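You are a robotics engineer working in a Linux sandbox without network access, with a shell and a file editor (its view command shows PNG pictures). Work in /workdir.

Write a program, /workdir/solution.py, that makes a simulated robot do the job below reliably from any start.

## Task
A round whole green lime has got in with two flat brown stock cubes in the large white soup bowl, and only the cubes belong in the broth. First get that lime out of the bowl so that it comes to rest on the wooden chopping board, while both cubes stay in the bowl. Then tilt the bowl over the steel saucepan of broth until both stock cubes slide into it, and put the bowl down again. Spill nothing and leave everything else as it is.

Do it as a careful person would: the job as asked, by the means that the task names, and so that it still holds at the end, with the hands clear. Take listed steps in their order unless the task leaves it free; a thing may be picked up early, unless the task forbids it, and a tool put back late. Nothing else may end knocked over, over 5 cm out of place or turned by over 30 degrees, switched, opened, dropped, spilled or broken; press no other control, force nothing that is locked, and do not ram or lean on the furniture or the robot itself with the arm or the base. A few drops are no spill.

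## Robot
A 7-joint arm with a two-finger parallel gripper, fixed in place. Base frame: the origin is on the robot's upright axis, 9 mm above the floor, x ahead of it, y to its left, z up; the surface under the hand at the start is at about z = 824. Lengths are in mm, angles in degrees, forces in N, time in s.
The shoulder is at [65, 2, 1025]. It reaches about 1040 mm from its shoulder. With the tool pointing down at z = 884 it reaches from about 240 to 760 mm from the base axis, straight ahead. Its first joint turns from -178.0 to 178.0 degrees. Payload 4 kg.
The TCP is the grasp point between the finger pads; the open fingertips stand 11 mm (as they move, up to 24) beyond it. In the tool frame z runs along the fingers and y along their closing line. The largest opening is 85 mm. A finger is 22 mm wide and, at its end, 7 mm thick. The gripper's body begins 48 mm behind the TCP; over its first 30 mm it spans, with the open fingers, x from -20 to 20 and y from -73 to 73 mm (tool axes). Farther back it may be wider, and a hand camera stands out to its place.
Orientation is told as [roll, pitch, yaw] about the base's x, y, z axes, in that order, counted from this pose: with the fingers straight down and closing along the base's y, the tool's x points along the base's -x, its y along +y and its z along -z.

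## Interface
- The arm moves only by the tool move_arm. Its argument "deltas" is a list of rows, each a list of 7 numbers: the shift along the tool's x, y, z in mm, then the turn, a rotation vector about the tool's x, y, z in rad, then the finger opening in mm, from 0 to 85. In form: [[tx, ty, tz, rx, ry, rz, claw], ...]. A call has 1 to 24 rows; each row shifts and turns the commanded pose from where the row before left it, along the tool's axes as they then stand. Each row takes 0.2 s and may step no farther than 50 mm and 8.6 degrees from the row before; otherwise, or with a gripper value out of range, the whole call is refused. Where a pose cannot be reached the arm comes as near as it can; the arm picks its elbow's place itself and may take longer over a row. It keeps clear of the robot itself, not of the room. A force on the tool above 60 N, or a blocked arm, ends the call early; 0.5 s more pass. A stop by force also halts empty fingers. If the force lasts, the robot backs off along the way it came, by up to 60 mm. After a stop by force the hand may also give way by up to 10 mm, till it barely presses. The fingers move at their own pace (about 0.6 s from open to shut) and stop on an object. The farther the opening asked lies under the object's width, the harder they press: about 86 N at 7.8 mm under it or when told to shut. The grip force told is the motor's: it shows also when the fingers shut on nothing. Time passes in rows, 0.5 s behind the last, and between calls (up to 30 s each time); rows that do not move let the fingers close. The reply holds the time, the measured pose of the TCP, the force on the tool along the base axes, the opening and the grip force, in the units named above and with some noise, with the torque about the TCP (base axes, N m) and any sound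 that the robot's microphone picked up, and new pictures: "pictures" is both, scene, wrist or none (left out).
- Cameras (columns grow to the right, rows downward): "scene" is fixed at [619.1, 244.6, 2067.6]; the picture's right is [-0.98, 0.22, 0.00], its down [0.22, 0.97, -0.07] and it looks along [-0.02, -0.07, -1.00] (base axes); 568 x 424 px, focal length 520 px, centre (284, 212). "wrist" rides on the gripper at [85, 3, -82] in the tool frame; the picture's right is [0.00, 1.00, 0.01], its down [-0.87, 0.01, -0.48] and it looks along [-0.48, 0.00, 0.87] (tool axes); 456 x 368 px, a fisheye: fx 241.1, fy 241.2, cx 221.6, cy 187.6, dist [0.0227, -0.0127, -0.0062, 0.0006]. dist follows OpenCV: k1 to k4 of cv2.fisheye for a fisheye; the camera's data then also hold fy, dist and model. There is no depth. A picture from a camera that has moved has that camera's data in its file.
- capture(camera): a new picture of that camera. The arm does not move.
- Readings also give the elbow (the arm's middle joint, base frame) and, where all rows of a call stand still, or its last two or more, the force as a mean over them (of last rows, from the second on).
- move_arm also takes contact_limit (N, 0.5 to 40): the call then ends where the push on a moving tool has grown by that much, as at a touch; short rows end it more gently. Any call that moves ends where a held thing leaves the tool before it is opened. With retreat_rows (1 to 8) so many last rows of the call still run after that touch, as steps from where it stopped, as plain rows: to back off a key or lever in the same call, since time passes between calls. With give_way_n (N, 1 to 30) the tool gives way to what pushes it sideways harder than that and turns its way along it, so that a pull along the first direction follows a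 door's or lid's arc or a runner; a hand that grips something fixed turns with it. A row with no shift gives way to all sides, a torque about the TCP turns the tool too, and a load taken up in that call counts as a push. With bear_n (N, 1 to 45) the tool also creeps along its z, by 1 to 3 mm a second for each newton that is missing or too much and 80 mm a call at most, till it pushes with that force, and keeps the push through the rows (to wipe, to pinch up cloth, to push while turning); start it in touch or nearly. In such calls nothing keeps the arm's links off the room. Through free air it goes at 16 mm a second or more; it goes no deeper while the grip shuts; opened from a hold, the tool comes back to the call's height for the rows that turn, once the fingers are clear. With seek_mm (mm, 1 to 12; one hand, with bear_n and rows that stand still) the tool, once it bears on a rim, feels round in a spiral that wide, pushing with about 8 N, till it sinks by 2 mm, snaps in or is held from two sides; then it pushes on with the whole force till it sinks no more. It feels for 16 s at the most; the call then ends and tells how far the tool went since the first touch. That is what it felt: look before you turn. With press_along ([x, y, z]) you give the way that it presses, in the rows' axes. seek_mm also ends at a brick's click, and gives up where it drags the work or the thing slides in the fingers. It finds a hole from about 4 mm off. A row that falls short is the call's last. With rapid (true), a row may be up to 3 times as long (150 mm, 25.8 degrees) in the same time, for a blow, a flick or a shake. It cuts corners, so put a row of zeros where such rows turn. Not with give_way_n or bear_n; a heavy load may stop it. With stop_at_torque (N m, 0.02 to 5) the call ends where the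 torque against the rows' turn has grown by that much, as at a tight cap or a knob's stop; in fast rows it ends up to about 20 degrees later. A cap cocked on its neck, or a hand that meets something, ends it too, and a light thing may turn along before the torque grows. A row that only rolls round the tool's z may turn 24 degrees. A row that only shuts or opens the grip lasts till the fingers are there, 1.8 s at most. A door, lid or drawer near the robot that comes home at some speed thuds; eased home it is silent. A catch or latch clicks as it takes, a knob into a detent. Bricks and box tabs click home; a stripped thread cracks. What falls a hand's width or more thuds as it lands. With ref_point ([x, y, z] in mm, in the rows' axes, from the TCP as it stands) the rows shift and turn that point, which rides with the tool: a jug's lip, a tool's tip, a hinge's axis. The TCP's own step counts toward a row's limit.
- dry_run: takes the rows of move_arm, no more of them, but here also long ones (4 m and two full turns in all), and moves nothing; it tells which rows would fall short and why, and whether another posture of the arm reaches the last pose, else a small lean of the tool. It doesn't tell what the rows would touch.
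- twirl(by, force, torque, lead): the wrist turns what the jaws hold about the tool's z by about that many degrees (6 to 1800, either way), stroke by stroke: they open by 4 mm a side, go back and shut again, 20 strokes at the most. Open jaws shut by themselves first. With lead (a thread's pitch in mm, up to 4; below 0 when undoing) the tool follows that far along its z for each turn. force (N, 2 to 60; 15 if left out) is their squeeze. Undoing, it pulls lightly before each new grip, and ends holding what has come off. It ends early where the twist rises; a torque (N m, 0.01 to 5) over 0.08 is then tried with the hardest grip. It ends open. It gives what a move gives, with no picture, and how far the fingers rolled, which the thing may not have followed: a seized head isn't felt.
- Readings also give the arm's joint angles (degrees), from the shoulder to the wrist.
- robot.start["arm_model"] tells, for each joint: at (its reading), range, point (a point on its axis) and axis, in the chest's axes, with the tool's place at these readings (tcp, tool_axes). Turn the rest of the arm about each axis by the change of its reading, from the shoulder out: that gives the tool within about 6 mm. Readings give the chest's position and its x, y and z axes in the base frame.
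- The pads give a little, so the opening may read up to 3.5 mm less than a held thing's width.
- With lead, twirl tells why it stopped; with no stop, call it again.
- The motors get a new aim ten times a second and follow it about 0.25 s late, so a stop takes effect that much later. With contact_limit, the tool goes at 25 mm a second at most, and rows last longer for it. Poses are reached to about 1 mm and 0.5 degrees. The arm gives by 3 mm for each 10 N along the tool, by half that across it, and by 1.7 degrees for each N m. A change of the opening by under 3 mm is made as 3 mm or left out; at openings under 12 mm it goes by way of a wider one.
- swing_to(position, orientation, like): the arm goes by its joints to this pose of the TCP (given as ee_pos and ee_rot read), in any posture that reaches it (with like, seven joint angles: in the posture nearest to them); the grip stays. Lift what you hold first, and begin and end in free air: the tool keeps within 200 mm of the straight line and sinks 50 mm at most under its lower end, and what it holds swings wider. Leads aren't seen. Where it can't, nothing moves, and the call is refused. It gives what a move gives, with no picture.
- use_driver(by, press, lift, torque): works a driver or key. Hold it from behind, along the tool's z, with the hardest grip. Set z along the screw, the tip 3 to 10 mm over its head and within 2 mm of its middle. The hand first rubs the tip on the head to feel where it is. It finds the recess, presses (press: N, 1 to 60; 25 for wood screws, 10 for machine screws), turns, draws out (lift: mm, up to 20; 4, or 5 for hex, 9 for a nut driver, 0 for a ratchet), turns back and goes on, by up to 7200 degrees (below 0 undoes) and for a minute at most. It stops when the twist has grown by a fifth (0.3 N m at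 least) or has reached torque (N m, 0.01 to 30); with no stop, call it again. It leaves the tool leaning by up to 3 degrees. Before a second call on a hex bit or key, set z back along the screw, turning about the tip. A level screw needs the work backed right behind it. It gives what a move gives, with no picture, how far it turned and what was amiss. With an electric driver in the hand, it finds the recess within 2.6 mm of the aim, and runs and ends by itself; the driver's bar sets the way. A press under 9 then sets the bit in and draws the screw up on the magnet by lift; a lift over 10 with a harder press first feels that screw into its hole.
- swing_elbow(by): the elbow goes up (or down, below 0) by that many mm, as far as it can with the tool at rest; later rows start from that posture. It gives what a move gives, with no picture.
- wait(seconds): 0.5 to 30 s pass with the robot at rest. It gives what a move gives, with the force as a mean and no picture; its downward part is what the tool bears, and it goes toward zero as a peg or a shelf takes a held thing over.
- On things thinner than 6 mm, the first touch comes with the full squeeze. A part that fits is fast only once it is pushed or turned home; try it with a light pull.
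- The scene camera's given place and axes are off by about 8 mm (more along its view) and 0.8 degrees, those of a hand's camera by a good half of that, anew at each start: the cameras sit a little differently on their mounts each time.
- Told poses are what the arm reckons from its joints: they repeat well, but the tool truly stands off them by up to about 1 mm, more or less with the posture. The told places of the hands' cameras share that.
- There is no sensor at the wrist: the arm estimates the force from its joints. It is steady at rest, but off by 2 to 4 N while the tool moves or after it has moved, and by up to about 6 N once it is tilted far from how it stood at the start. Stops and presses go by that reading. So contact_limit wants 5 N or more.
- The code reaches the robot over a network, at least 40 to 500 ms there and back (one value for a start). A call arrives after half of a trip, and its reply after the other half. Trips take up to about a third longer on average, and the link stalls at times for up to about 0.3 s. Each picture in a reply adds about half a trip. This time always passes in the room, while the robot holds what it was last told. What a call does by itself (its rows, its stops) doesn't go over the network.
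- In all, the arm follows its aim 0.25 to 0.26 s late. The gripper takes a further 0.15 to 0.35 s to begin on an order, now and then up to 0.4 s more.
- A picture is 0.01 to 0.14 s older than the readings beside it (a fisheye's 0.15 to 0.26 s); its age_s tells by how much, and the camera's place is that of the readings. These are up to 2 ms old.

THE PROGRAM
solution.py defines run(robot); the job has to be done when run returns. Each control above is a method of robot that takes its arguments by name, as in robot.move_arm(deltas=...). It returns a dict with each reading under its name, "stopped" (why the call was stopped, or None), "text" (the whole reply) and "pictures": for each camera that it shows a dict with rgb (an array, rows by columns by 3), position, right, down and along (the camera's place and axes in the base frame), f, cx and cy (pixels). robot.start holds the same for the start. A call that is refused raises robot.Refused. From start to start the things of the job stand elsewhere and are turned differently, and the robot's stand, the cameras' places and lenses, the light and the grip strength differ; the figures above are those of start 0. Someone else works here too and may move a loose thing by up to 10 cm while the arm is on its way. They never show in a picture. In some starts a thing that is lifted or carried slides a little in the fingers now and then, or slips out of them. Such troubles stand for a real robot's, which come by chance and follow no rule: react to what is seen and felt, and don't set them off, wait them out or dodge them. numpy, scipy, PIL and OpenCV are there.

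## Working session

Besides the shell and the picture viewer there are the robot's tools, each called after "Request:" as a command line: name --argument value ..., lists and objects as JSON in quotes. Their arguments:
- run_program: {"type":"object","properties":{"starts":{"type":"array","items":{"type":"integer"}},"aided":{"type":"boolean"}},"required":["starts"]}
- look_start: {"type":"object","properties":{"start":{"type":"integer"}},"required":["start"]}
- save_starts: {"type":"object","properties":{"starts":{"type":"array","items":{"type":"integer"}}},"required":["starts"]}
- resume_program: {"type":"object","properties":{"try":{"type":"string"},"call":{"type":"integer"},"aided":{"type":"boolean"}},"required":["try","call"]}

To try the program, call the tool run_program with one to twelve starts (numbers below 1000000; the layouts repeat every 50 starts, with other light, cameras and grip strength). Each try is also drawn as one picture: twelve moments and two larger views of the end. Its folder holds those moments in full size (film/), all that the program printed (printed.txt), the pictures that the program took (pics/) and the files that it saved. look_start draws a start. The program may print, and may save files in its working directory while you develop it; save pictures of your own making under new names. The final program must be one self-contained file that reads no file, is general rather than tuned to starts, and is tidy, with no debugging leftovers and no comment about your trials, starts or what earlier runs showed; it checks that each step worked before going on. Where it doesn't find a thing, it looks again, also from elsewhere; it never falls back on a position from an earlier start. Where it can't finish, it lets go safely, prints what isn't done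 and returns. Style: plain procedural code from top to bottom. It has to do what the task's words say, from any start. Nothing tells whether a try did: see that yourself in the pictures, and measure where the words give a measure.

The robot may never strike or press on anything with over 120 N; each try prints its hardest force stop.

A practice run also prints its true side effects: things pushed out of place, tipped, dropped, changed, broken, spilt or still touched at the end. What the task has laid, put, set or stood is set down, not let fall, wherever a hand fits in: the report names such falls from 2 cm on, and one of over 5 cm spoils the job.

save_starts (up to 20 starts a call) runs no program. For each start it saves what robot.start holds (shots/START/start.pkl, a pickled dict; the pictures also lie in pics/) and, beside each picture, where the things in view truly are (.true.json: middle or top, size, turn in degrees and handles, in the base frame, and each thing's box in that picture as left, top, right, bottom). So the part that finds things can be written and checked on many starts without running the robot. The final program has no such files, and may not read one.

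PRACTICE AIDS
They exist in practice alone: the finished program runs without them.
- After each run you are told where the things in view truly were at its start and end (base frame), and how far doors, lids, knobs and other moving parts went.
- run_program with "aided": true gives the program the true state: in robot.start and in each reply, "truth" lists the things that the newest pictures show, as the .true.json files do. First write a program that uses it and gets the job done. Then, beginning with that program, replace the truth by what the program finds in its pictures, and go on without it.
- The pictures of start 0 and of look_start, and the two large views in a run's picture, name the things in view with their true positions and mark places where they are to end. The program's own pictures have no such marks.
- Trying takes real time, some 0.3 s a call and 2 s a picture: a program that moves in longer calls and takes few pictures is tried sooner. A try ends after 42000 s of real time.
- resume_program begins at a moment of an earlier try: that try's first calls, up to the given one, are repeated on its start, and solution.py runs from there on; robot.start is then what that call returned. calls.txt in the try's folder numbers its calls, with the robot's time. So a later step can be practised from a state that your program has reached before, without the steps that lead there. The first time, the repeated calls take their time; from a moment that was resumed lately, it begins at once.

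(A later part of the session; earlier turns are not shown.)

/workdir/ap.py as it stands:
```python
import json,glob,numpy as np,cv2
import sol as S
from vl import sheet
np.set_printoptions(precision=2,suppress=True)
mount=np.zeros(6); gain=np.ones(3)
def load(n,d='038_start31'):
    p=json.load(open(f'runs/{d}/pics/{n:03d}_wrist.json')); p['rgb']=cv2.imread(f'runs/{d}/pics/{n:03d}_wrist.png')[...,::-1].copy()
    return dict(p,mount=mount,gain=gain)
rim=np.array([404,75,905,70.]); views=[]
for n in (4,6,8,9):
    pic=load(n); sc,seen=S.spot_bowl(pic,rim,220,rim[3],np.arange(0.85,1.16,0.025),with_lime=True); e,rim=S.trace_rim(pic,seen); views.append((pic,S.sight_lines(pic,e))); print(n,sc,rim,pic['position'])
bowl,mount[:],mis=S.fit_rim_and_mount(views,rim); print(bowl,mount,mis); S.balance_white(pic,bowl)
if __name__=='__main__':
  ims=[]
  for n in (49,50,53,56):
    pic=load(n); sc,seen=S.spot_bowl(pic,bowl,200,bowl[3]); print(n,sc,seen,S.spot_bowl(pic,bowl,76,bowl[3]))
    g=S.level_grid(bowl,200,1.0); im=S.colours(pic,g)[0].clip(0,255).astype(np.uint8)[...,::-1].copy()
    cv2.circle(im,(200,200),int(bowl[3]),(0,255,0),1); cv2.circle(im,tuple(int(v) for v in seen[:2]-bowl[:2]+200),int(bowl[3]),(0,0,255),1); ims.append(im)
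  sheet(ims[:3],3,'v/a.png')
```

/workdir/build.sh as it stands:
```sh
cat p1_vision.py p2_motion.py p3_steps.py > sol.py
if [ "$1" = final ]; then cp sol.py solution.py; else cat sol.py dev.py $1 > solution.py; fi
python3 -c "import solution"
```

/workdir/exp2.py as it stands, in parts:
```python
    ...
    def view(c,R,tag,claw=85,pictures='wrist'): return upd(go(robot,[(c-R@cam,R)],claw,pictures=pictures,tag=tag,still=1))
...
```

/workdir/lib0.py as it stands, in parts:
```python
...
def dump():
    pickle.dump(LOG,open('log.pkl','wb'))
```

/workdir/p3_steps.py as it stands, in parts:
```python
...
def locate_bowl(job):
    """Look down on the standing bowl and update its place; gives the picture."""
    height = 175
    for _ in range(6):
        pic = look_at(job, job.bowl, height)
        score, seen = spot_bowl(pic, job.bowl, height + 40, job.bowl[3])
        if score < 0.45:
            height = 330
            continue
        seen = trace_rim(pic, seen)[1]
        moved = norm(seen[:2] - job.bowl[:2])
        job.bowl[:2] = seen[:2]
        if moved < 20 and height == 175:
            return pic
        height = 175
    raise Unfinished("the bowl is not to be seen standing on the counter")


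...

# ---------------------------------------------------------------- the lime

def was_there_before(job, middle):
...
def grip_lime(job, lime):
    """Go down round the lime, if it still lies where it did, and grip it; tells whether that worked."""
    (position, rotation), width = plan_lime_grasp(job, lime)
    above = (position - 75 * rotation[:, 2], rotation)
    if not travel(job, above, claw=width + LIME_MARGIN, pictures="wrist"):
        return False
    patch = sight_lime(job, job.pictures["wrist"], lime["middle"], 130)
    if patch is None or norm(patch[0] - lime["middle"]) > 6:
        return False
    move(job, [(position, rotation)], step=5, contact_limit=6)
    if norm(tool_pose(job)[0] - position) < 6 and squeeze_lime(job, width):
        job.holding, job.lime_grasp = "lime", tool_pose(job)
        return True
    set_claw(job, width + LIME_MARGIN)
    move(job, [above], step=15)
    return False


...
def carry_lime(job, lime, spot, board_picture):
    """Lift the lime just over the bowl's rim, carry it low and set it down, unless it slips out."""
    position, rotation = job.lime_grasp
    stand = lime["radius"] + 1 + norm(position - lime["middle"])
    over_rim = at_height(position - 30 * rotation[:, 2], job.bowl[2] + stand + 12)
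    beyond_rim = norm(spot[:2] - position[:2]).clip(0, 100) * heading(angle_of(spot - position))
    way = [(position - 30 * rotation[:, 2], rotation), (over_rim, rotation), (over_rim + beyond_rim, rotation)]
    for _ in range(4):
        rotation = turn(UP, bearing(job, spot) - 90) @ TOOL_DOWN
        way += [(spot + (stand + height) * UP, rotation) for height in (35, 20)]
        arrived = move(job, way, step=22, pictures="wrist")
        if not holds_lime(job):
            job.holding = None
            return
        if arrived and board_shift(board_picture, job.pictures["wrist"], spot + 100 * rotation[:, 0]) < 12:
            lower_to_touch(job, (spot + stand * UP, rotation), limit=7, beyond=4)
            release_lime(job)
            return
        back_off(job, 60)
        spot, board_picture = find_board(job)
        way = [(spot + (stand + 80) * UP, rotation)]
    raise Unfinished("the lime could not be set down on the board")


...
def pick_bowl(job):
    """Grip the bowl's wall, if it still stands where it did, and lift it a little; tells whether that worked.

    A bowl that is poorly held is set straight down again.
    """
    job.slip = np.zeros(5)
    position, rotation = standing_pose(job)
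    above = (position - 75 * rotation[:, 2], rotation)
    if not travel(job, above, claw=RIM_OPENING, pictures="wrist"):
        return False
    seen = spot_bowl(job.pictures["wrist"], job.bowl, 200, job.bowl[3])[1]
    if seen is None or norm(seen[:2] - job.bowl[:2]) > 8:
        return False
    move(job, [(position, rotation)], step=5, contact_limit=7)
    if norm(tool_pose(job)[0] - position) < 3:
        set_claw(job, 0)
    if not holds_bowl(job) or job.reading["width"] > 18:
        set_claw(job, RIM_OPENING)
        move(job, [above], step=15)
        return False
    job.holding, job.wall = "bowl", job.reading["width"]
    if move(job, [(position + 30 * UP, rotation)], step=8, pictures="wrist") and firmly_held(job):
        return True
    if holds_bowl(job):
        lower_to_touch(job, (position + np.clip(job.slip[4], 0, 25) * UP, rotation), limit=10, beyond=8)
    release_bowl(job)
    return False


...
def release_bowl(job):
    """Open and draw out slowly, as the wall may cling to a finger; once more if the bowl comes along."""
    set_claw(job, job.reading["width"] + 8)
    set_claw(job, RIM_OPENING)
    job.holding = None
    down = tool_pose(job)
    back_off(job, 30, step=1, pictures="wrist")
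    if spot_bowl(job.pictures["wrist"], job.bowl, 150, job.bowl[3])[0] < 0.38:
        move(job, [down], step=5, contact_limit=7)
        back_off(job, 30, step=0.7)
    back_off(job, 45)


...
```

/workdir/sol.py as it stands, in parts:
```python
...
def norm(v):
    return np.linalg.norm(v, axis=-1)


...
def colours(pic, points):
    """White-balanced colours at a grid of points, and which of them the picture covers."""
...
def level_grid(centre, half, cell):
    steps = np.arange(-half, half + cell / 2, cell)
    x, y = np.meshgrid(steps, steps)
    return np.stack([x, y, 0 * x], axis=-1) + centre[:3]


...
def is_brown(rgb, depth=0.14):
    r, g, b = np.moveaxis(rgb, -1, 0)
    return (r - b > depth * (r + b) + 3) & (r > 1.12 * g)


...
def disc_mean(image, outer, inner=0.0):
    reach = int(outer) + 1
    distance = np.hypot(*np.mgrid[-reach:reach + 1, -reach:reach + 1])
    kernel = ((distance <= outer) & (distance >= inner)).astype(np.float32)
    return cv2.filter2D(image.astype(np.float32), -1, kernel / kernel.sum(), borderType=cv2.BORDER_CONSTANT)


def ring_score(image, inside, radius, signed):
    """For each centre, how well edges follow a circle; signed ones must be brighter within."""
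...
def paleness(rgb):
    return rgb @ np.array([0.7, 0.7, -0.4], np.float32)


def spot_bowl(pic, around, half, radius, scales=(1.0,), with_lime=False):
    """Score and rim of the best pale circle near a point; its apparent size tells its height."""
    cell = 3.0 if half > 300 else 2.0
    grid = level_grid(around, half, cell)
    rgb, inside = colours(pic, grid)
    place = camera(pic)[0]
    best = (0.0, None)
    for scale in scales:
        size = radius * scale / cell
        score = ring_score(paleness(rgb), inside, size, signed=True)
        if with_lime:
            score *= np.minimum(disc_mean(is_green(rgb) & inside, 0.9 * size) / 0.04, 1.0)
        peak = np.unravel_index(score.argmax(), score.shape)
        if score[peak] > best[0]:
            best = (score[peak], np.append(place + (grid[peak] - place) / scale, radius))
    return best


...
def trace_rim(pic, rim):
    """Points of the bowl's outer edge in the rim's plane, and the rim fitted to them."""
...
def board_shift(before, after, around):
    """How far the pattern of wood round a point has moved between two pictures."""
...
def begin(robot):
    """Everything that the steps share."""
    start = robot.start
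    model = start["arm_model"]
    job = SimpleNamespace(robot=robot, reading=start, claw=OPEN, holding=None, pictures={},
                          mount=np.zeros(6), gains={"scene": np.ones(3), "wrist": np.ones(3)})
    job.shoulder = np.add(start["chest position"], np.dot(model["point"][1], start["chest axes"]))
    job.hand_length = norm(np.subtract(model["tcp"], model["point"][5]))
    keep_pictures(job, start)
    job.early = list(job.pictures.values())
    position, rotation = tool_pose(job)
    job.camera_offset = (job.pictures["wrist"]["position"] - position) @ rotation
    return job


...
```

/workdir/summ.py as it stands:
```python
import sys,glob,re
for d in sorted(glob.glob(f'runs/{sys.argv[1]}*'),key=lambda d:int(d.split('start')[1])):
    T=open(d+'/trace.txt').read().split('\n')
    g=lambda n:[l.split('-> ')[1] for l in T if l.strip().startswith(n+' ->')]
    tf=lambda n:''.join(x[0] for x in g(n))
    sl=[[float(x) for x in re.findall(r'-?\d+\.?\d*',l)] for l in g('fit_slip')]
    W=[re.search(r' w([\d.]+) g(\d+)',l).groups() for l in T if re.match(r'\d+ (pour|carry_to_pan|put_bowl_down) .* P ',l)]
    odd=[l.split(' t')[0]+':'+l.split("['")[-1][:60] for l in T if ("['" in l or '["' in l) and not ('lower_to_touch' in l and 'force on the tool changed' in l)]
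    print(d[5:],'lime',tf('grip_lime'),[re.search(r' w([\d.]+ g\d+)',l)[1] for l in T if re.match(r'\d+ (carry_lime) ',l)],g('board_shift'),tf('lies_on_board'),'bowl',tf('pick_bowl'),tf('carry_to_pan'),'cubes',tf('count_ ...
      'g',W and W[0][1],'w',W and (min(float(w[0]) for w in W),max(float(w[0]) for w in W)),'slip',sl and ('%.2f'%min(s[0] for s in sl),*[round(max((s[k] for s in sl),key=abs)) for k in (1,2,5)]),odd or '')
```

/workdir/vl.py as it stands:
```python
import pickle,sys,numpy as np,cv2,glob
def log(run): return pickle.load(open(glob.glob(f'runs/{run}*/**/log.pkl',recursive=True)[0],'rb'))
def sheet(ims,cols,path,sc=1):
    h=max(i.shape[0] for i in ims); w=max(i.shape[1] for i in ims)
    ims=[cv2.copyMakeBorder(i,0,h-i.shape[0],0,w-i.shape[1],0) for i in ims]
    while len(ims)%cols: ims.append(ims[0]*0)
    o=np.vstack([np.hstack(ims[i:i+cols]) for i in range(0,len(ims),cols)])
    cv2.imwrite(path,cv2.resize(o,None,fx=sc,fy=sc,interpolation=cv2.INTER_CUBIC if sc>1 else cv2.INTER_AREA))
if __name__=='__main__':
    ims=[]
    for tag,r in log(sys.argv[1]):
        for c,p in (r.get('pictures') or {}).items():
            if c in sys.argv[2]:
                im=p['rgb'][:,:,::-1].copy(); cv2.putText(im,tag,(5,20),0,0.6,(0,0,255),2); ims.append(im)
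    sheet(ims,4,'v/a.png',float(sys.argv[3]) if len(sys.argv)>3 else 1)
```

View /workdir/v/a.png

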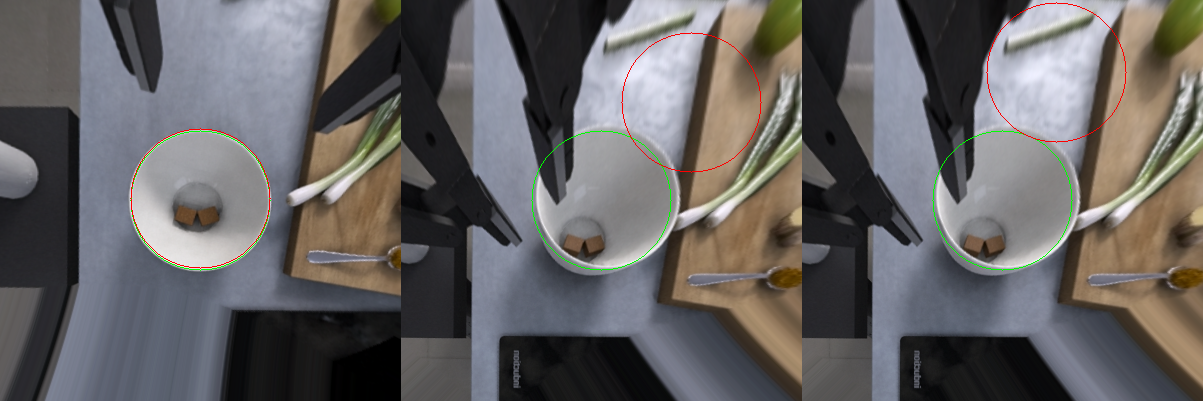

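```bash
cd /workdir && sed -i 's/for n in (4,6,8,9)/for n in (4,5,6,8)/' ap.py && python3 ap.py; for d in runs/026* runs/034* runs/035*; do echo -n "${d#runs/} "; grep -A1 -E '^[0-9]+ (pick_bowl|release_bowl) .* w(29|30).* P' $d/trace.txt | grep -oE '^[0-9]+ (p|r)|spot_bowl -> \([0-9.]+' | sed -E 's/spot_bowl -> \(//; s/^[0-9]+ //' | tr '\n' ' '; echo; done
```

```text
4 0.81692934 [407.36  76.44 905.    69.56] [386.9, 146.6, 1251.3]
5 0.7726947 [407.44  71.82 905.    69.58] [425.2, 137.5, 1102.5]
6 0.82134616 [407.07  72.4  905.    68.42] [464.0, 41.2, 1107.9]
8 0.7753445 [407.98  77.97 909.08  66.78] [401.1, 104.9, 1072.1]
[404.58  75.11 904.03  70.61] [-5.14  3.18 -2.97 -0.   -0.01  0.01] 0.2895599004422881
49 0.7605376 [404.58  73.11 904.03  70.61] (np.float32(0.76166594), array([404.58,  73.11, 904.03,  70.61]))
50 0.3386614 [458.58 -52.89 904.03  70.61] (np.float32(0.28495845), array([408.58,  77.11, 904.03,  70.61]))
53 0.3626902 [456.58 -52.89 904.03  70.61] (np.float32(0.29975668), array([406.58,  77.11, 904.03,  70.61]))
56 0.34675545 [458.58 -52.89 904.03  70.61] (np.float32(0.28193521), array([406.58,  77.11, 904.03,  70.61]))
026_start10 p r 
026_start12 p r 
026_start13 p r 
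026_start17 p r 
026_start5 p r 
026_start51 p r 
026_start52 p r 
026_start54 p r 
026_start56 p r 
026_start57 p r 
026_start58 p r 
026_start59 p r 
034_start100 p 0.57 r 0.45 p 0.54 r 0.63 
034_start103 p 0.41 r 0.32 
034_start105 p 0.42 r 0.44 
034_start106 p 0.60 r 0.50 
034_start110 p 0.55 r 0.51 
034_start111 p 0.39 r 0.39 
034_start112 p 0.52 r 0.47 
034_start113 p 0.56 r 0.65 p 0.63 r 0.67 
034_start114 p 0.47 r 0.42 
034_start115 p 0.67 r 0.50 
034_start118 p 0.57 r 0.53 
034_start17 p 0.57 r 0.65 p 0.52 r 0.49 p 0.46 r 0.47 
035_start100 p 0.61 r 0.59 
035_start113 p 0.59 r 0.54 
035_start155 p 0.62 r 0.52 
035_start160 p 0.53 r 0.48 
035_start163 p 0.40 r 0.40 
035_start167 p 0.51 r 0.63 
```

View /workdir/v/a.png

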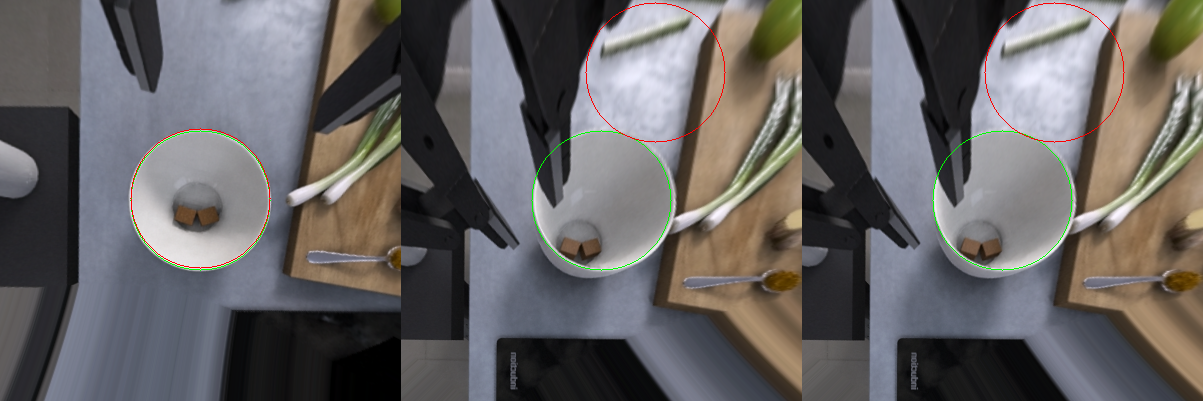

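```bash
cd /workdir && cat > ap2.py <<'E'
import glob,pickle,re,numpy as np,cv2,collections
import sol as S
import ap
np.set_printoptions(precision=2,suppress=True,linewidth=200)
items=[('p','31',ap.load(n),ap.bowl) for n in (50,53)]
for d in sorted(glob.glob('runs/011*')+glob.glob('runs/022*')+glob.glob('runs/026*')+glob.glob('runs/03[45]*')):
    L=pickle.load(open(d+'/log.pkl','rb'))
    for i,(tag,r) in enumerate(L):
        if 'wrist' not in (r.get('pictures') or {}) or '_state' not in r or 'bowl' not in r['_state']: continue
        st=r['_state']; pic=dict(r['pictures']['wrist'],mount=st['mount'],gain=st['gains']['wrist'])
        name=tag.split()[-1]; bowl=st['bowl']
        if name=='pick_bowl' and r['width']>25: items.append(('p',d[5:],pic,bowl))
        if name=='release_bowl': 
            nxt=next((x['_state']['bowl'] for k,(t,x) in enumerate(L) if k>i and L[k-1][0].endswith('locate_bowl') and not t.endswith('locate_bowl')),None)
            if nxt is not None: items.append(('r',d[5:],pic,nxt))
        if name=='locate_bowl' and i+1<len(L): items.append(('l',d[5:],pic,L[i+1][1]['_state']['bowl']))
pickle.dump(items,open('ap_items.pkl','wb'))
R=collections.defaultdict(list)
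for kind,name,pic,bowl in items:
    g=S.level_grid(bowl,200,2.0); rgb,ins=S.colours(pic,g); dist=S.norm(g[...,:2]-bowl[:2])
    a=S.ring_score(S.paleness(rgb),ins,bowl[3]/2,True); b=S.ring_score(S.paleness(rgb),ins,bowl[3]/2,False); c=S.ring_score(S.paleness(rgb),ins,(bowl[3]-1.5)/2,False)
    R[kind].append([v for s in (a,b,c,(a+b)/2) for v in (s[dist<8].max(),s[dist>12].max())])
    if name=='31': print(np.array(R[kind][-1]))
for k,v in R.items():
    v=np.array(v); print(k,len(v),'true min',v[:,::2].min(0),'median',np.median(v[:,::2],0),'false max',v[:,1::2].max(0),'least margin',(v[:,::2]-v[:,1::2]).min(0))
E
python3 ap2.py | tail -5
```

```text
[0.29 0.34 0.61 0.33 0.6  0.35 0.44 0.3 ]
[0.3  0.36 0.6  0.32 0.57 0.32 0.45 0.31]
p 56 true min [0.29 0.55 0.54 0.44] median [0.56 0.62 0.6  0.58] false max [0.45 0.43 0.43 0.36] least margin [-0.06  0.19  0.15  0.12]
l 156 true min [0.47 0.49 0.47 0.47] median [0.79 0.85 0.78 0.82] false max [0.46 0.41 0.41 0.39] least margin [0.22 0.2  0.19 0.26]
r 34 true min [0.29 0.51 0.52 0.41] median [0.49 0.6  0.6  0.53] false max [0.38 0.44 0.44 0.32] least margin [0.01 0.16 0.13 0.17]
```

```bash
cd /workdir && cat > ap3.py <<'E'
import glob,pickle,numpy as np,cv2
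import sol as S
from vl import sheet
np.set_printoptions(precision=2,suppress=True,linewidth=200)
out=[]
for kind,name,pic,bowl in pickle.load(open('ap_items.pkl','rb')):
    if kind!='l': continue
    g=S.level_grid(bowl,200,2.0); rgb,ins=S.colours(pic,g); dist=S.norm(g[...,:2]-bowl[:2])
    a=S.ring_score(S.paleness(rgb),ins,bowl[3]/2,True); b=S.ring_score(S.paleness(rgb),ins,bowl[3]/2,False)
    pk=np.unravel_index(b.argmax(),b.shape); pa=np.unravel_index(a.argmax(),a.shape)
    d=S.norm(S.trace_rim(pic,np.append(g[pk],bowl[3]))[1][:2]-S.trace_rim(pic,np.append(g[pa],bowl[3]))[1][:2])
    out.append((round(float(b[dist<8].max()),2),round(float(a[dist<8].max()),2),name,round(d,2),pic))
out.sort(key=lambda o:o[0]); print([o[:4] for o in out[:8]], max(o[3] for o in out))
sheet([o[4]['rgb'][...,::-1].copy() for o in out[:3]],3,'v/a.png',0.8)
E
python3 ap3.py; for d in runs/01[4-9]* runs/02[0-5]*; do echo -n "${d#runs/}:$(grep -c . $d/trace.txt) "; done; echo; cut -c1-170 runs/023_start5/trace.txt | head -12;  cut -c1-170 runs/024_start5/trace.txt | head -12; cut -c1-170 runs/025_start5/trace.txt | head
```

```text
[(0.49, 0.47, '022_start5', np.float64(0.01)), (0.62, 0.59, '011_start13', np.float64(0.01)), (0.76, 0.74, '034_start115', np.float64(0.01)), (0.79, 0.75, '022_start63', np.float64(0.01)), (0.8, 0.74, '011_start15', np.float64(0.0)), (0.8, 0.74, '011_start15', np.float64(0.0)), (0.8, 0.78, '034_start115', np.float64(0.0)), (0.81, 0.76, '011_start15', np.float64(0.0))] 0.01
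014_start5:20 015_start17:20 016_start5:11 017_start5:17 018_start5:15 019_start5:41 020_start11:30 021_start5:27 022_start10:159 022_start13:163 022_start17:169 022_start18:165 022_start19:161 022_start5:166 022_start55:159 022_start63:161 023_start5:12 024_start5:6 025_start5:8 
1  t132 [294.8 170.9 896.5] F[ 0 -2 -1] w30.4 g0 j[ 35  11 -30 136  48  42 -35] P 
         TRUE lime [729 -40 877] t0 | bowl [367 141 866] t1 | epan [496 409 887] t0 | cube [613 316 849] t0 | cube [574 305 849] t180
2  t134 [290.8 171.9 903.3] F[ 0 -1 -1] w30.4 g0 j[ 35  10 -30 136  45  43 -33] P 
         TRUE lime [729 -40 877] t0 | bowl [359 144 868] t5 | epan [496 409 887] t0 | cube [613 316 849] t0 | cube [574 305 849] t180
3  t135 [288.3 173.4 911.6] F[-1  0  1] w30.0 g0 j[ 35   9 -31 135  43  44 -31] P 
         TRUE lime [729 -40 877] t0 | bowl [350 146 866] t1 | epan [496 409 887] t0 | cube [613 316 849] t0 | cube [574 305 849] t180
4  t137 [285.6 173.7 918.8] F[1 1 0] w30.0 g0 j[ 35   8 -32 134  41  46 -29] P 
         TRUE lime [729 -40 877] t0 | bowl [351 145 865] t0 | epan [496 409 887] t0 | cube [613 316 849] t0 | cube [574 305 849] t180
5  t138 [281.9 175.2 925.8] F[1 1 2] w30.0 g0 j[ 35   6 -32 133  39  47 -28] P 
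         TRUE lime [729 -40 877] t0 | bowl [351 145 865] t0 | epan [496 409 887] t0 | cube [613 316 849] t0 | cube [574 305 849] t180
6  t140 [279.1 176.3 933.4] F[ 0 -1  0] w30.0 g0 j[ 34   5 -33 133  38  48 -26] P 
         TRUE lime [729 -40 877] t0 | bowl [351 145 865] t0 | epan [496 409 887] t0 | cube [613 316 849] t0 | cube [574 305 849] t180
1  t137 [285.7 174.  917.5] F[ 1 -1  0] w30.0 g0 j[ 35   8 -32 134  42  45 -30] P 
         TRUE lime [729 -40 877] t0 | bowl [348 145 865] t0 | epan [496 409 887] t0
2  t143 [277.  177.3 938.8] F[0 0 1] w30.0 g0 j[ 34   4 -33 132  36  49 -25] P 
         TRUE lime [729 -40 877] t0 | bowl [348 145 865] t0 | epan [496 409 887] t0
3  t144 [264.6 181.  966. ] F[2 1 0] w30.0 g0 j[ 35   0 -34 129  30  54 -19] P 
         TRUE lime [729 -40 877] t0 | bowl [348 145 865] t0 | epan [496 409 887] t0
1  t133 [283.  174.9 923.8] F[ 2  0 -4] w30.7 g0 j[ 34   6 -32 134  39  46 -28] P 
         TRUE lime [729 -40 877] t0 | bowl [336 153 877] t19 | epan [496 409 887] t0
2  t135 [294.5 170.4 897.3] F[-2  0  2] w30.0 g0 j[ 35  11 -30 136  48  42 -35] P 
         TRUE lime [729 -40 877] t0 | bowl [352 148 865] t0 | epan [496 409 887] t0
3  t140 [288.8 172.8 909.8] F[ 0 -2  0] w30.0 g0 j[ 35   9 -31 135  44  44 -32]  
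         TRUE lime [729 -40 877] t0 | bowl [352 148 865] t0 | epan [496 409 887] t0
4  t144 [283.1 174.6 924.8] F[ 1 -2  0] w30.0 g0 j[ 35   6 -32 134  40  47 -28] P 
         TRUE lime [729 -40 877] t0 | bowl [352 148 865] t0 | epan [496 409 887] t0
```

View /workdir/v/a.png

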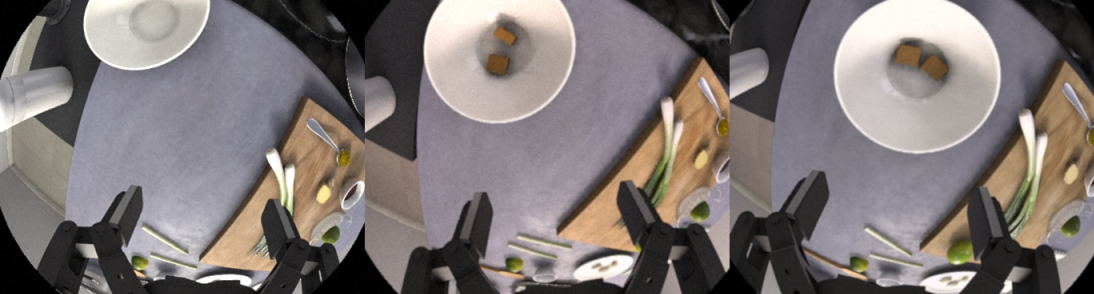

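```bash
cd /workdir && python3 - <<'E'
s=open('p1_vision.py').read()
old='''    """Score and rim of the best pale circle near a point; its apparent size tells its height."""
'''
new='''    """Score and rim of the best circle near a point; its apparent size tells its height.

    The bowl is first told from other dishes by being pale and holding the lime. Once it is known,
    any edge counts, as the counter may glare brighter than the bowl in a slanted view.
    """
'''
assert old in s; s=s.replace(old,new)
s=s.replace("ring_score(paleness(rgb), inside, size, signed=True)","ring_score(paleness(rgb), inside, size, signed=with_lime)")
open('p1_vision.py','w').write(s)
E
sh build.sh; python3 - <<'E'
from vl import *
import sol as S
np.set_printoptions(precision=2,suppress=True)
L=log('022_start5'); st=[r['_state'] for t,r in L if t.endswith('put_bowl_down')][0]; print(st['bowl'])
for run in ('023_start5','024_start5','025_start5'):
    for t,r in log(run)[1:]:
        if r.get('pictures'):
            pic=dict(r['pictures']['wrist'],mount=st['mount'],gain=st['gains']['wrist'])
            print(run,t,S.spot_bowl(pic,st['bowl'],150,st['bowl'][3]),[x['tilt'] for x in r['truth'] if x['name']=='soup bowl'])
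# other circles in wide views
import glob
out=[]
for d in sorted(glob.glob('runs/026*')+glob.glob('runs/03[45]*')):
    L=pickle.load(open(d+'/log.pkl','rb')); st=next(r['_state'] for t,r in L[1:] if 'bowl' in r['_state']); b=st['bowl']
    r=next(r for t,r in L[1:] if 'wrist' in (r.get('pictures') or {}))
    pic=dict(r['pictures']['wrist'],mount=st['mount'],gain=st['gains']['wrist'])
    g=S.level_grid(b,370,3.0); rgb,ins=S.colours(pic,g); dist=S.norm(g[...,:2]-b[:2])
    s=S.ring_score(S.paleness(rgb),ins,b[3]/3,False); out.append((s[dist<8].max(),s[dist>15].max()))
print(np.array(out).T)
E
```

```text
[357.93 144.82 895.85  69.06]
023_start5 1  (np.float32(0.48411977), array([363.93, 140.82, 895.85,  69.06])) [1]
023_start5 2  (np.float32(0.43217337), array([355.93, 146.82, 895.85,  69.06])) [5]
023_start5 3  (np.float32(0.47501296), array([351.93, 138.82, 895.85,  69.06])) [1]
023_start5 4  (np.float32(0.58586085), array([349.93, 144.82, 895.85,  69.06])) [0]
023_start5 5  (np.float32(0.6156437), array([349.93, 144.82, 895.85,  69.06])) [0]
023_start5 6  (np.float32(0.6145052), array([349.93, 146.82, 895.85,  69.06])) [0]
024_start5 1  (np.float32(0.5959552), array([347.93, 144.82, 895.85,  69.06])) [0]
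024_start5 2  (np.float32(0.633602), array([347.93, 144.82, 895.85,  69.06])) [0]
024_start5 3  (np.float32(0.63302046), array([347.93, 144.82, 895.85,  69.06])) [0]
025_start5 1  (np.float32(0.40017283), array([345.93, 148.82, 895.85,  69.06])) [19]
025_start5 2  (np.float32(0.5766799), array([349.93, 148.82, 895.85,  69.06])) [0]
025_start5 4  (np.float32(0.6099404), array([351.93, 148.82, 895.85,  69.06])) [0]
[[0.79 0.84 0.83 0.82 0.81 0.84 0.81 0.83 0.8  0.81 0.85 0.8  0.81 0.81
  0.78 0.84 0.83 0.82 0.8  0.82 0.78 0.85 0.81 0.81 0.82 0.82 0.83 0.81
  0.76 0.83]
 [0.42 0.51 0.45 0.49 0.49 0.48 0.43 0.48 0.45 0.43 0.53 0.42 0.46 0.47
  0.49 0.46 0.45 0.48 0.45 0.49 0.47 0.5  0.56 0.49 0.45 0.49 0.47 0.42
  0.45 0.47]]
```

```bash
cd /workdir && python3 - <<'E'
def rep(f,pairs):
    s=open(f).read()
    for a,b in pairs:
        assert s.count(a)==1,(a,s.count(a)); s=s.replace(a,b)
    open(f,'w').write(s)
rep('p2_motion.py',[("holding=None, pictures={},\n","holding=None, doubts=0, pictures={},\n")])
rep('p3_steps.py',[
('''        score, seen = spot_bowl(pic, job.bowl, height + 40, job.bowl[3])
        if score < 0.45:''','''        score, seen = spot_bowl(pic, job.bowl, height + 40, job.bowl[3])
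        if score < 0.58:'''),
("job.bowl, 150, job.bowl[3])[0] < 0.38","job.bowl, 150, job.bowl[3])[0] < 0.48"),
('''# ---------------------------------------------------------------- the lime
''','''def needs_new_look(job, seems_moved):
    """Whether to measure a thing anew after a last glance at it; two new measurements outweigh the glance."""
    job.doubts = (job.doubts + 1) % 3 if seems_moved else 0
    return job.doubts > 0


# ---------------------------------------------------------------- the lime
'''),
('''    if patch is None or norm(patch[0] - lime["middle"]) > 6:''','''    if needs_new_look(job, patch is None or norm(patch[0] - lime["middle"]) > 6):'''),
('''        if arrived and board_shift(board_picture, job.pictures["wrist"], spot + 100 * rotation[:, 0]) < 12:
''','''        shift = board_shift(board_picture, job.pictures["wrist"], spot + 100 * rotation[:, 0])
        if arrived and not needs_new_look(job, shift > 12):
'''),
('''    if seen is None or norm(seen[:2] - job.bowl[:2]) > 8:''','''    if needs_new_look(job, seen is None or norm(seen[:2] - job.bowl[:2]) > 8):'''),
])
E
sh build.sh; cat > pm.py <<'E'
import glob,pickle,numpy as np,cv2,collections
import sol as S
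from vl import sheet
np.set_printoptions(precision=2,suppress=True,linewidth=200)
R=collections.defaultdict(list)
for d in sorted(glob.glob('runs/022*')+glob.glob('runs/026*')+glob.glob('runs/03[459]*')+glob.glob('runs/04*')):
    try: L=pickle.load(open(d+'/log.pkl','rb'))
    except Exception: continue
    pans=[r['_state']['pan'] for t,r in L[1:] if r['_state'].get('pan') is not None]
    if not pans: continue
    pan=pans[-1]
    for tag,r in L[1:]:
        name=tag.split()[-1]
        if 'wrist' not in (r.get('pictures') or {}) or name not in('carry_to_pan','locate_pan'): continue
        st=r['_state']; pic=dict(r['pictures']['wrist'],mount=st['mount'],gain=st['gains']['wrist'])
        g=S.level_grid(pan,240,2.0); rgb,ins=S.colours(pic,g); dist=S.norm(g[...,:2]-pan[:2])
        sc=np.mean([S.ring_score(rgb[...,2].copy(),ins,z/2,False) for z in (pan[3],pan[3]-6)],axis=0)
        br=S.disc_mean(S.is_brown(rgb)&ins,0.85*pan[3]/2); s=sc*np.minimum(br/0.2,1)
        R[name].append((s[dist<14].max(),s[dist>20].max(),br[120,120],dist.flat[s.argmax()],d[5:],pic))
for k,v in R.items():
    a=np.array([x[:4] for x in v]); print(k,len(a),'min',a.min(0),'med',np.median(a,0),'max',a.max(0),'margin',(a[:,0]-a[:,1]).min())
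v=sorted(R['carry_to_pan'],key=lambda x:x[0]-x[1])[:3]; print([x[:5] for x in v])
sheet([x[5]['rgb'][...,::-1].copy() for x in v],3,'v/a.png',0.8)
E
python3 pm.py
```

```text
locate_pan 76 min [0.57 0.24 0.46 0.  ] med [0.68 0.34 0.67 0.  ] max [0.8  0.47 0.8  8.94] margin 0.18608564138412476
carry_to_pan 40 min [0.39 0.21 0.34 0.  ] med [0.56 0.31 0.62 2.83] max [0.63 0.38 0.75 6.32] margin 0.1284777820110321
[(np.float32(0.38935986), np.float32(0.26088208), np.float32(0.57216793), np.float64(2.0), '034_start115'), (np.float32(0.5595851), np.float32(0.38305944), np.float32(0.6225826), np.float64(4.0), '035_start167'), (np.float32(0.5525409), np.float32(0.37177444), np.float32(0.7283924), np.float64(2.0), '022_start13')]
```

View /workdir/v/a.png

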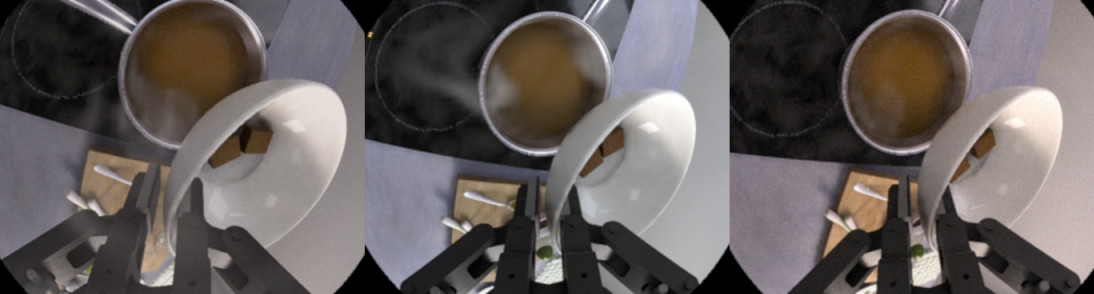

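Request:
run_program --starts '[31,25,103]' --aided true

```text
start 31: the program ran to its end; ended at 144 s after 62 calls; force stops 0; side effects: none; picture: runs/039_start31/film.png
truly, at the start (base frame, mm): lime middle [403.0, 52.0, 878.0], turned -90.0 degrees; chopping board top [680.0, -12.0, 862.0], turned -81.0 degrees; soup bowl middle [404.0, 75.0, 874.0], turned -90.0 degrees; saucepan middle [587.0, 436.0, 896.0], turned 116.0 degrees; stock cube middle [420.0, 76.0, 855.0], turned -91.0 degrees; stock cube middle [387.0, 77.0, 855.0], turned -89.0 degrees; four zone key middle [315.0, 333.0, 846.0], slid to -0.0 (shut 0.0, open 1.0); three zone key middle [315.0, 375.0, 846.0], slid to -0.0 (shut 0.0, open 1.0); two zone key middle [315.0, 417.0, 846.0], slid to -0.0 (shut 0.0, open 1.0); teaspoon middle [604.0, 135.0, 869.0], turned 0.0 degrees; spring onion middle [557.0, 40.0, 870.0], turned -81.0 degrees; one zone key middle [315.0, 460.0, 846.0], slid to -0.0 (shut 0.0, open 1.0); spring onion middle [597.0, 29.0, 870.0], turned -81.0 degrees
truly, at the end (base frame, mm): lime middle [627.0, -156.0, 884.0], turned -102.0 degrees; chopping board top [680.0, -12.0, 862.0], turned -81.0 degrees; soup bowl middle [404.0, 74.0, 874.0], turned -91.0 degrees; saucepan middle [587.0, 436.0, 896.0], turned 116.0 degrees; spring onion leaf middle [660.0, -74.0, 870.0], turned to -0.0 degrees (shut -70.0, open 70.0); spring onion leaf middle [676.0, -68.0, 872.0], turned to -0.0 degrees (shut -70.0, open 70.0); spring onion leaf middle [633.0, -66.0, 867.0], turned to 0.0 degrees (shut -70.0, open 70.0); spring onion leaf middle [666.0, -67.0, 865.0], turned to -0.0 degrees (shut -70.0, open 70.0); spring onion leaf middle [640.0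, -58.0, 866.0], turned to 0.0 degrees (shut -70.0, open 70.0); spring onion leaf middle [673.0, -41.0, 866.0], turned to -0.0 degrees (shut -70.0, open 70.0); lemongrass stalk middle [553.0, -295.0, 846.0], turned 7.0 degrees; garlic clove middle [710.0, -331.0, 855.0], turned -125.0 degrees; lemongrass stalk middle [499.0, -229.0, 846.0], turned -19.0 degrees; garlic clove middle [760.0, -314.0, 855.0], turned -70.0 degrees; side plate middle [735.0, -333.0, 851.0], turned -90.0 degrees; garlic clove middle [748.0, -348.0, 855.0], turned 40.0 degrees
truly, parts that move: four zone key slides from 0 (shut) to 1 (open) mm: -0 at the start, -0 to -0 on the way, -0 at the end; three zone key slides from 0 (shut) to 1 (open) mm: -0 at the start, -0 to -0 on the way, -0 at the end; two zone key slides from 0 (shut) to 1 (open) mm: -0 at the start, -0 to -0 on the way, -0 at the end; one zone key slides from 0 (shut) to 1 (open) mm: -0 at the start, -0 to -0 on the way, -0 at the end; spring onion leaf turns from -70 (shut) to 70 (open) degrees: 0 at the start, 0 to 0 on the way, 0 at the end; spring onion leaf turns from -70 (shut) to 70 (open) degrees: 0 at the start, 0 to 0 on the way, 0 at the end; spring onion leaf turns from -70 (shut) to 70 (open) degrees: -0.1 at the start, -0.1 to -0 on the way, -0 at the end; spring onion leaf turns from -70 (shut) to 70 (open) degrees: 0 at the start, 0 to 0 on the way, -0 at the end

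start 25: the program ran to its end; ended at 145 s after 59 calls; force stops 0; side effects: none; picture: runs/039_start25/film.png
truly, at the start (base frame, mm): lime middle [323.0, 184.0, 907.0], turned -82.0 degrees; chopping board top [620.0, 154.0, 891.0], turned -76.0 degrees; soup bowl middle [321.0, 207.0, 903.0], turned -84.0 degrees; saucepan middle [514.0, 643.0, 926.0], turned 93.0 degrees; stock cube middle [337.0, 212.0, 883.0], turned -84.0 degrees; stock cube middle [303.0, 207.0, 883.0], turned -84.0 degrees; spring onion middle [488.0, 199.0, 899.0], turned -76.0 degrees; teaspoon middle [529.0, 302.0, 898.0], turned 4.0 degrees; spring onion middle [530.0, 190.0, 899.0], turned -77.0 degrees; four zone key middle [198.0, 463.0, 874.0], slid to -0.0 (shut 0.0, open 1.0); ginger piece middle [590.0, 240.0, 903.0], turned -76.0 degrees; three zone key middle [193.0, 507.0, 874.0], slid to -0.0 (shut 0.0, open 1.0)
truly, at the end (base frame, mm): lime middle [713.0, 39.0, 913.0], turned -80.0 degrees; chopping board top [620.0, 154.0, 891.0], turned -76.0 degrees; soup bowl middle [325.0, 207.0, 903.0], turned -81.0 degrees; saucepan middle [514.0, 643.0, 926.0], turned 93.0 degrees; spring onion leaf middle [620.0, 97.0, 901.0], turned to -0.0 degrees (shut -70.0, open 70.0); lime half middle [724.0, 183.0, 934.0], turned -77.0 degrees; spring onion leaf middle [604.0, 89.0, 899.0], turned to -0.0 degrees (shut -70.0, open 70.0); spring onion leaf middle [610.0, 96.0, 894.0], turned to -0.0 degrees (shut -70.0, open 70.0); spring onion leaf middle [615.0, 123.0, 895.0], turned to -0.0 degrees (shut -70.0, open 70.0); spring onion leaf middle [575.0, 95.0, 895.0], turned to 0.0 degrees (shut -70.0, open 70.0); spring onion leaf middle [582.0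, 104.0, 894.0], turned to 0.0 degrees (shut -70.0, open 70.0); glass citrus juicer middle [719.0, 176.0, 916.0], turned 145.0 degrees; garlic clove middle [736.0, -152.0, 884.0], turned -64.0 degrees; garlic clove middle [686.0, -176.0, 883.0], turned -119.0 degrees; oak chopping board middle [620.0, 154.0, 880.0], turned -76.0 degrees; side plate middle [713.0, -175.0, 879.0], turned -84.0 degrees
truly, parts that move: four zone key slides from 0 (shut) to 1 (open) mm: -0 at the start, -0 to -0 on the way, -0 at the end; three zone key slides from 0 (shut) to 1 (open) mm: -0 at the start, -0 to -0 on the way, -0 at the end; spring onion leaf turns from -70 (shut) to 70 (open) degrees: 0 at the start, 0 to 0 on the way, 0 at the end; spring onion leaf turns from -70 (shut) to 70 (open) degrees: 0 at the start, 0 to 0 on the way, 0 at the end; spring onion leaf turns from -70 (shut) to 70 (open) degrees: -0 at the start, -0 to -0 on the way, -0 at the end; top utensil unit drawer slides from 0 (shut) to 463 (open) mm: 0 at the start, 0 to 0 on the way, 0 at the end; spring onion leaf turns from -70 (shut) to 70 (open) degrees: 0 at the start, 0 to 0 on the way, -0 at the end; spring onion leaf turns from -70 (shut) to 70 (open) degrees: -0 at the start, -0 to -0 on the way, -0 at the end

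start 103: the program ran to its end; ended at 162 s after 63 calls; force stops 0; side effects: none; picture: runs/039_start103/film.png
truly, at the start (base frame, mm): lime middle [348.0, 145.0, 913.0], turned -88.0 degrees; chopping board top [637.0, 96.0, 901.0], turned -75.0 degrees; soup bowl middle [342.0, 165.0, 913.0], turned -84.0 degrees; saucepan middle [478.0, 568.0, 936.0], turned 129.0 degrees; stock cube middle [357.0, 176.0, 893.0], turned -92.0 degrees; stock cube middle [325.0, 170.0, 893.0], turned -82.0 degrees; four zone key middle [222.0, 420.0, 884.0], slid to -0.0 (shut 0.0, open 1.0); three zone key middle [217.0, 463.0, 884.0], slid to -0.0 (shut 0.0, open 1.0); two zone key middle [213.0, 506.0, 884.0], slid to -0.0 (shut 0.0, open 1.0); one zone key middle [208.0, 549.0, 884.0], slid to -0.0 (shut 0.0, open 1.0)
truly, at the end (base frame, mm): lime middle [731.0, -27.0, 923.0], turned -91.0 degrees; chopping board top [637.0, 96.0, 901.0], turned -75.0 degrees; soup bowl middle [346.0, 164.0, 913.0], turned -84.0 degrees; saucepan middle [478.0, 568.0, 936.0], turned 129.0 degrees; spring onion leaf middle [639.0, 38.0, 911.0], turned to -0.0 degrees (shut -70.0, open 70.0); spring onion leaf middle [623.0, 30.0, 909.0], turned to -0.0 degrees (shut -70.0, open 70.0); spring onion leaf middle [628.0, 38.0, 904.0], turned to 0.0 degrees (shut -70.0, open 70.0); lime half middle [740.0, 127.0, 943.0], turned -76.0 degrees; spring onion leaf middle [633.0, 65.0, 905.0], turned to -0.0 degrees (shut -70.0, open 70.0); spring onion leaf middle [594.0, 36.0, 905.0], turned to 0.0 degrees (shut -70.0, open 70.0); spring onion leaf middle [600.0, 45.0, 904.0], turned to 0.0 degrees (shut -70.0, open 70.0); garlic clove middle [752.0, -194.0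, 894.0], turned -64.0 degrees; garlic clove middle [702.0, -217.0, 893.0], turned -119.0 degrees; glass citrus juicer middle [735.0, 119.0, 925.0], turned 146.0 degrees; side plate middle [729.0, -217.0, 889.0], turned -84.0 degrees; oak chopping board middle [637.0, 96.0, 890.0], turned -75.0 degrees
truly, parts that move: four zone key slides from 0 (shut) to 1 (open) mm: -0 at the start, -0 to -0 on the way, -0 at the end; three zone key slides from 0 (shut) to 1 (open) mm: -0 at the start, -0 to -0 on the way, -0 at the end; two zone key slides from 0 (shut) to 1 (open) mm: -0 at the start, -0 to -0 on the way, -0 at the end; one zone key slides from 0 (shut) to 1 (open) mm: -0 at the start, -0 to -0 on the way, -0 at the end; spring onion leaf turns from -70 (shut) to 70 (open) degrees: 0 at the start, 0 to 0 on the way, 0 at the end; spring onion leaf turns from -70 (shut) to 70 (open) degrees: 0 at the start, 0 to 0 on the way, 0 at the end; spring onion leaf turns from -70 (shut) to 70 (open) degrees: -0.1 at the start, -0.1 to -0 on the way, -0 at the end; spring onion leaf turns from -70 (shut) to 70 (open) degrees: 0 at the start, 0 to 0 on the way, -0 at the end
```

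```bash
cd /workdir && python3 summ.py 039; for d in runs/039*; do grep TRUE $d/trace.txt | grep cube | tail -1; done; cat > ends.py <<'E'
import sys,glob,cv2,numpy as np
from vl import sheet
ims=[]
for d in sorted(glob.glob(f'runs/{sys.argv[1]}*'),key=lambda d:int(d.split('start')[1])):
    im=cv2.imread(sorted(glob.glob(d+'/film/*'))[-1]); im=cv2.resize(im,(480,358),interpolation=cv2.INTER_AREA)
    cv2.putText(im,d.split('start')[1],(5,28),0,1,(0,0,255),2); ims.append(im)
sheet(ims,4,'v/a.png')
E
python3 ends.py 038
```

```text
039_start25 lime T ['45.2 g2', '45.2 g2'] ['2.00'] FTT bowl T T cubes 20 F spill F g 63 w (12.0, 12.7) slip ('0.64', -4, -4, -5) 
039_start31 lime T ['43.5 g3'] ['0.00'] FTT bowl T T cubes 20 F spill F g 82 w (11.3, 11.9) slip ('0.58', -5, -5, 6) 
039_start103 lime T ['42.0 g6', '42.0 g6'] ['4.47'] FTT bowl T T cubes 20 F spill F g 55 w (10.8, 10.8) slip ('0.56', -3, -1, -6) 
         TRUE lime [731 -27 923] t25 | bowl [346 164 913] t0 | epan [478 568 936] t0 | cube [588 462 896] t0 | cube [551 446 896] t0
         TRUE lime [713  39 913] t0 | bowl [325 207 903] t0 | epan [514 643 926] t0 | cube [585 516 892] t90 | cube [525 482 886] t0
         TRUE lime [ 627 -156  884] t0 | bowl [404  74 874] t0 | epan [587 436 896] t0 | cube [652 313 858] t180 | cube [579 311 857] t0
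```

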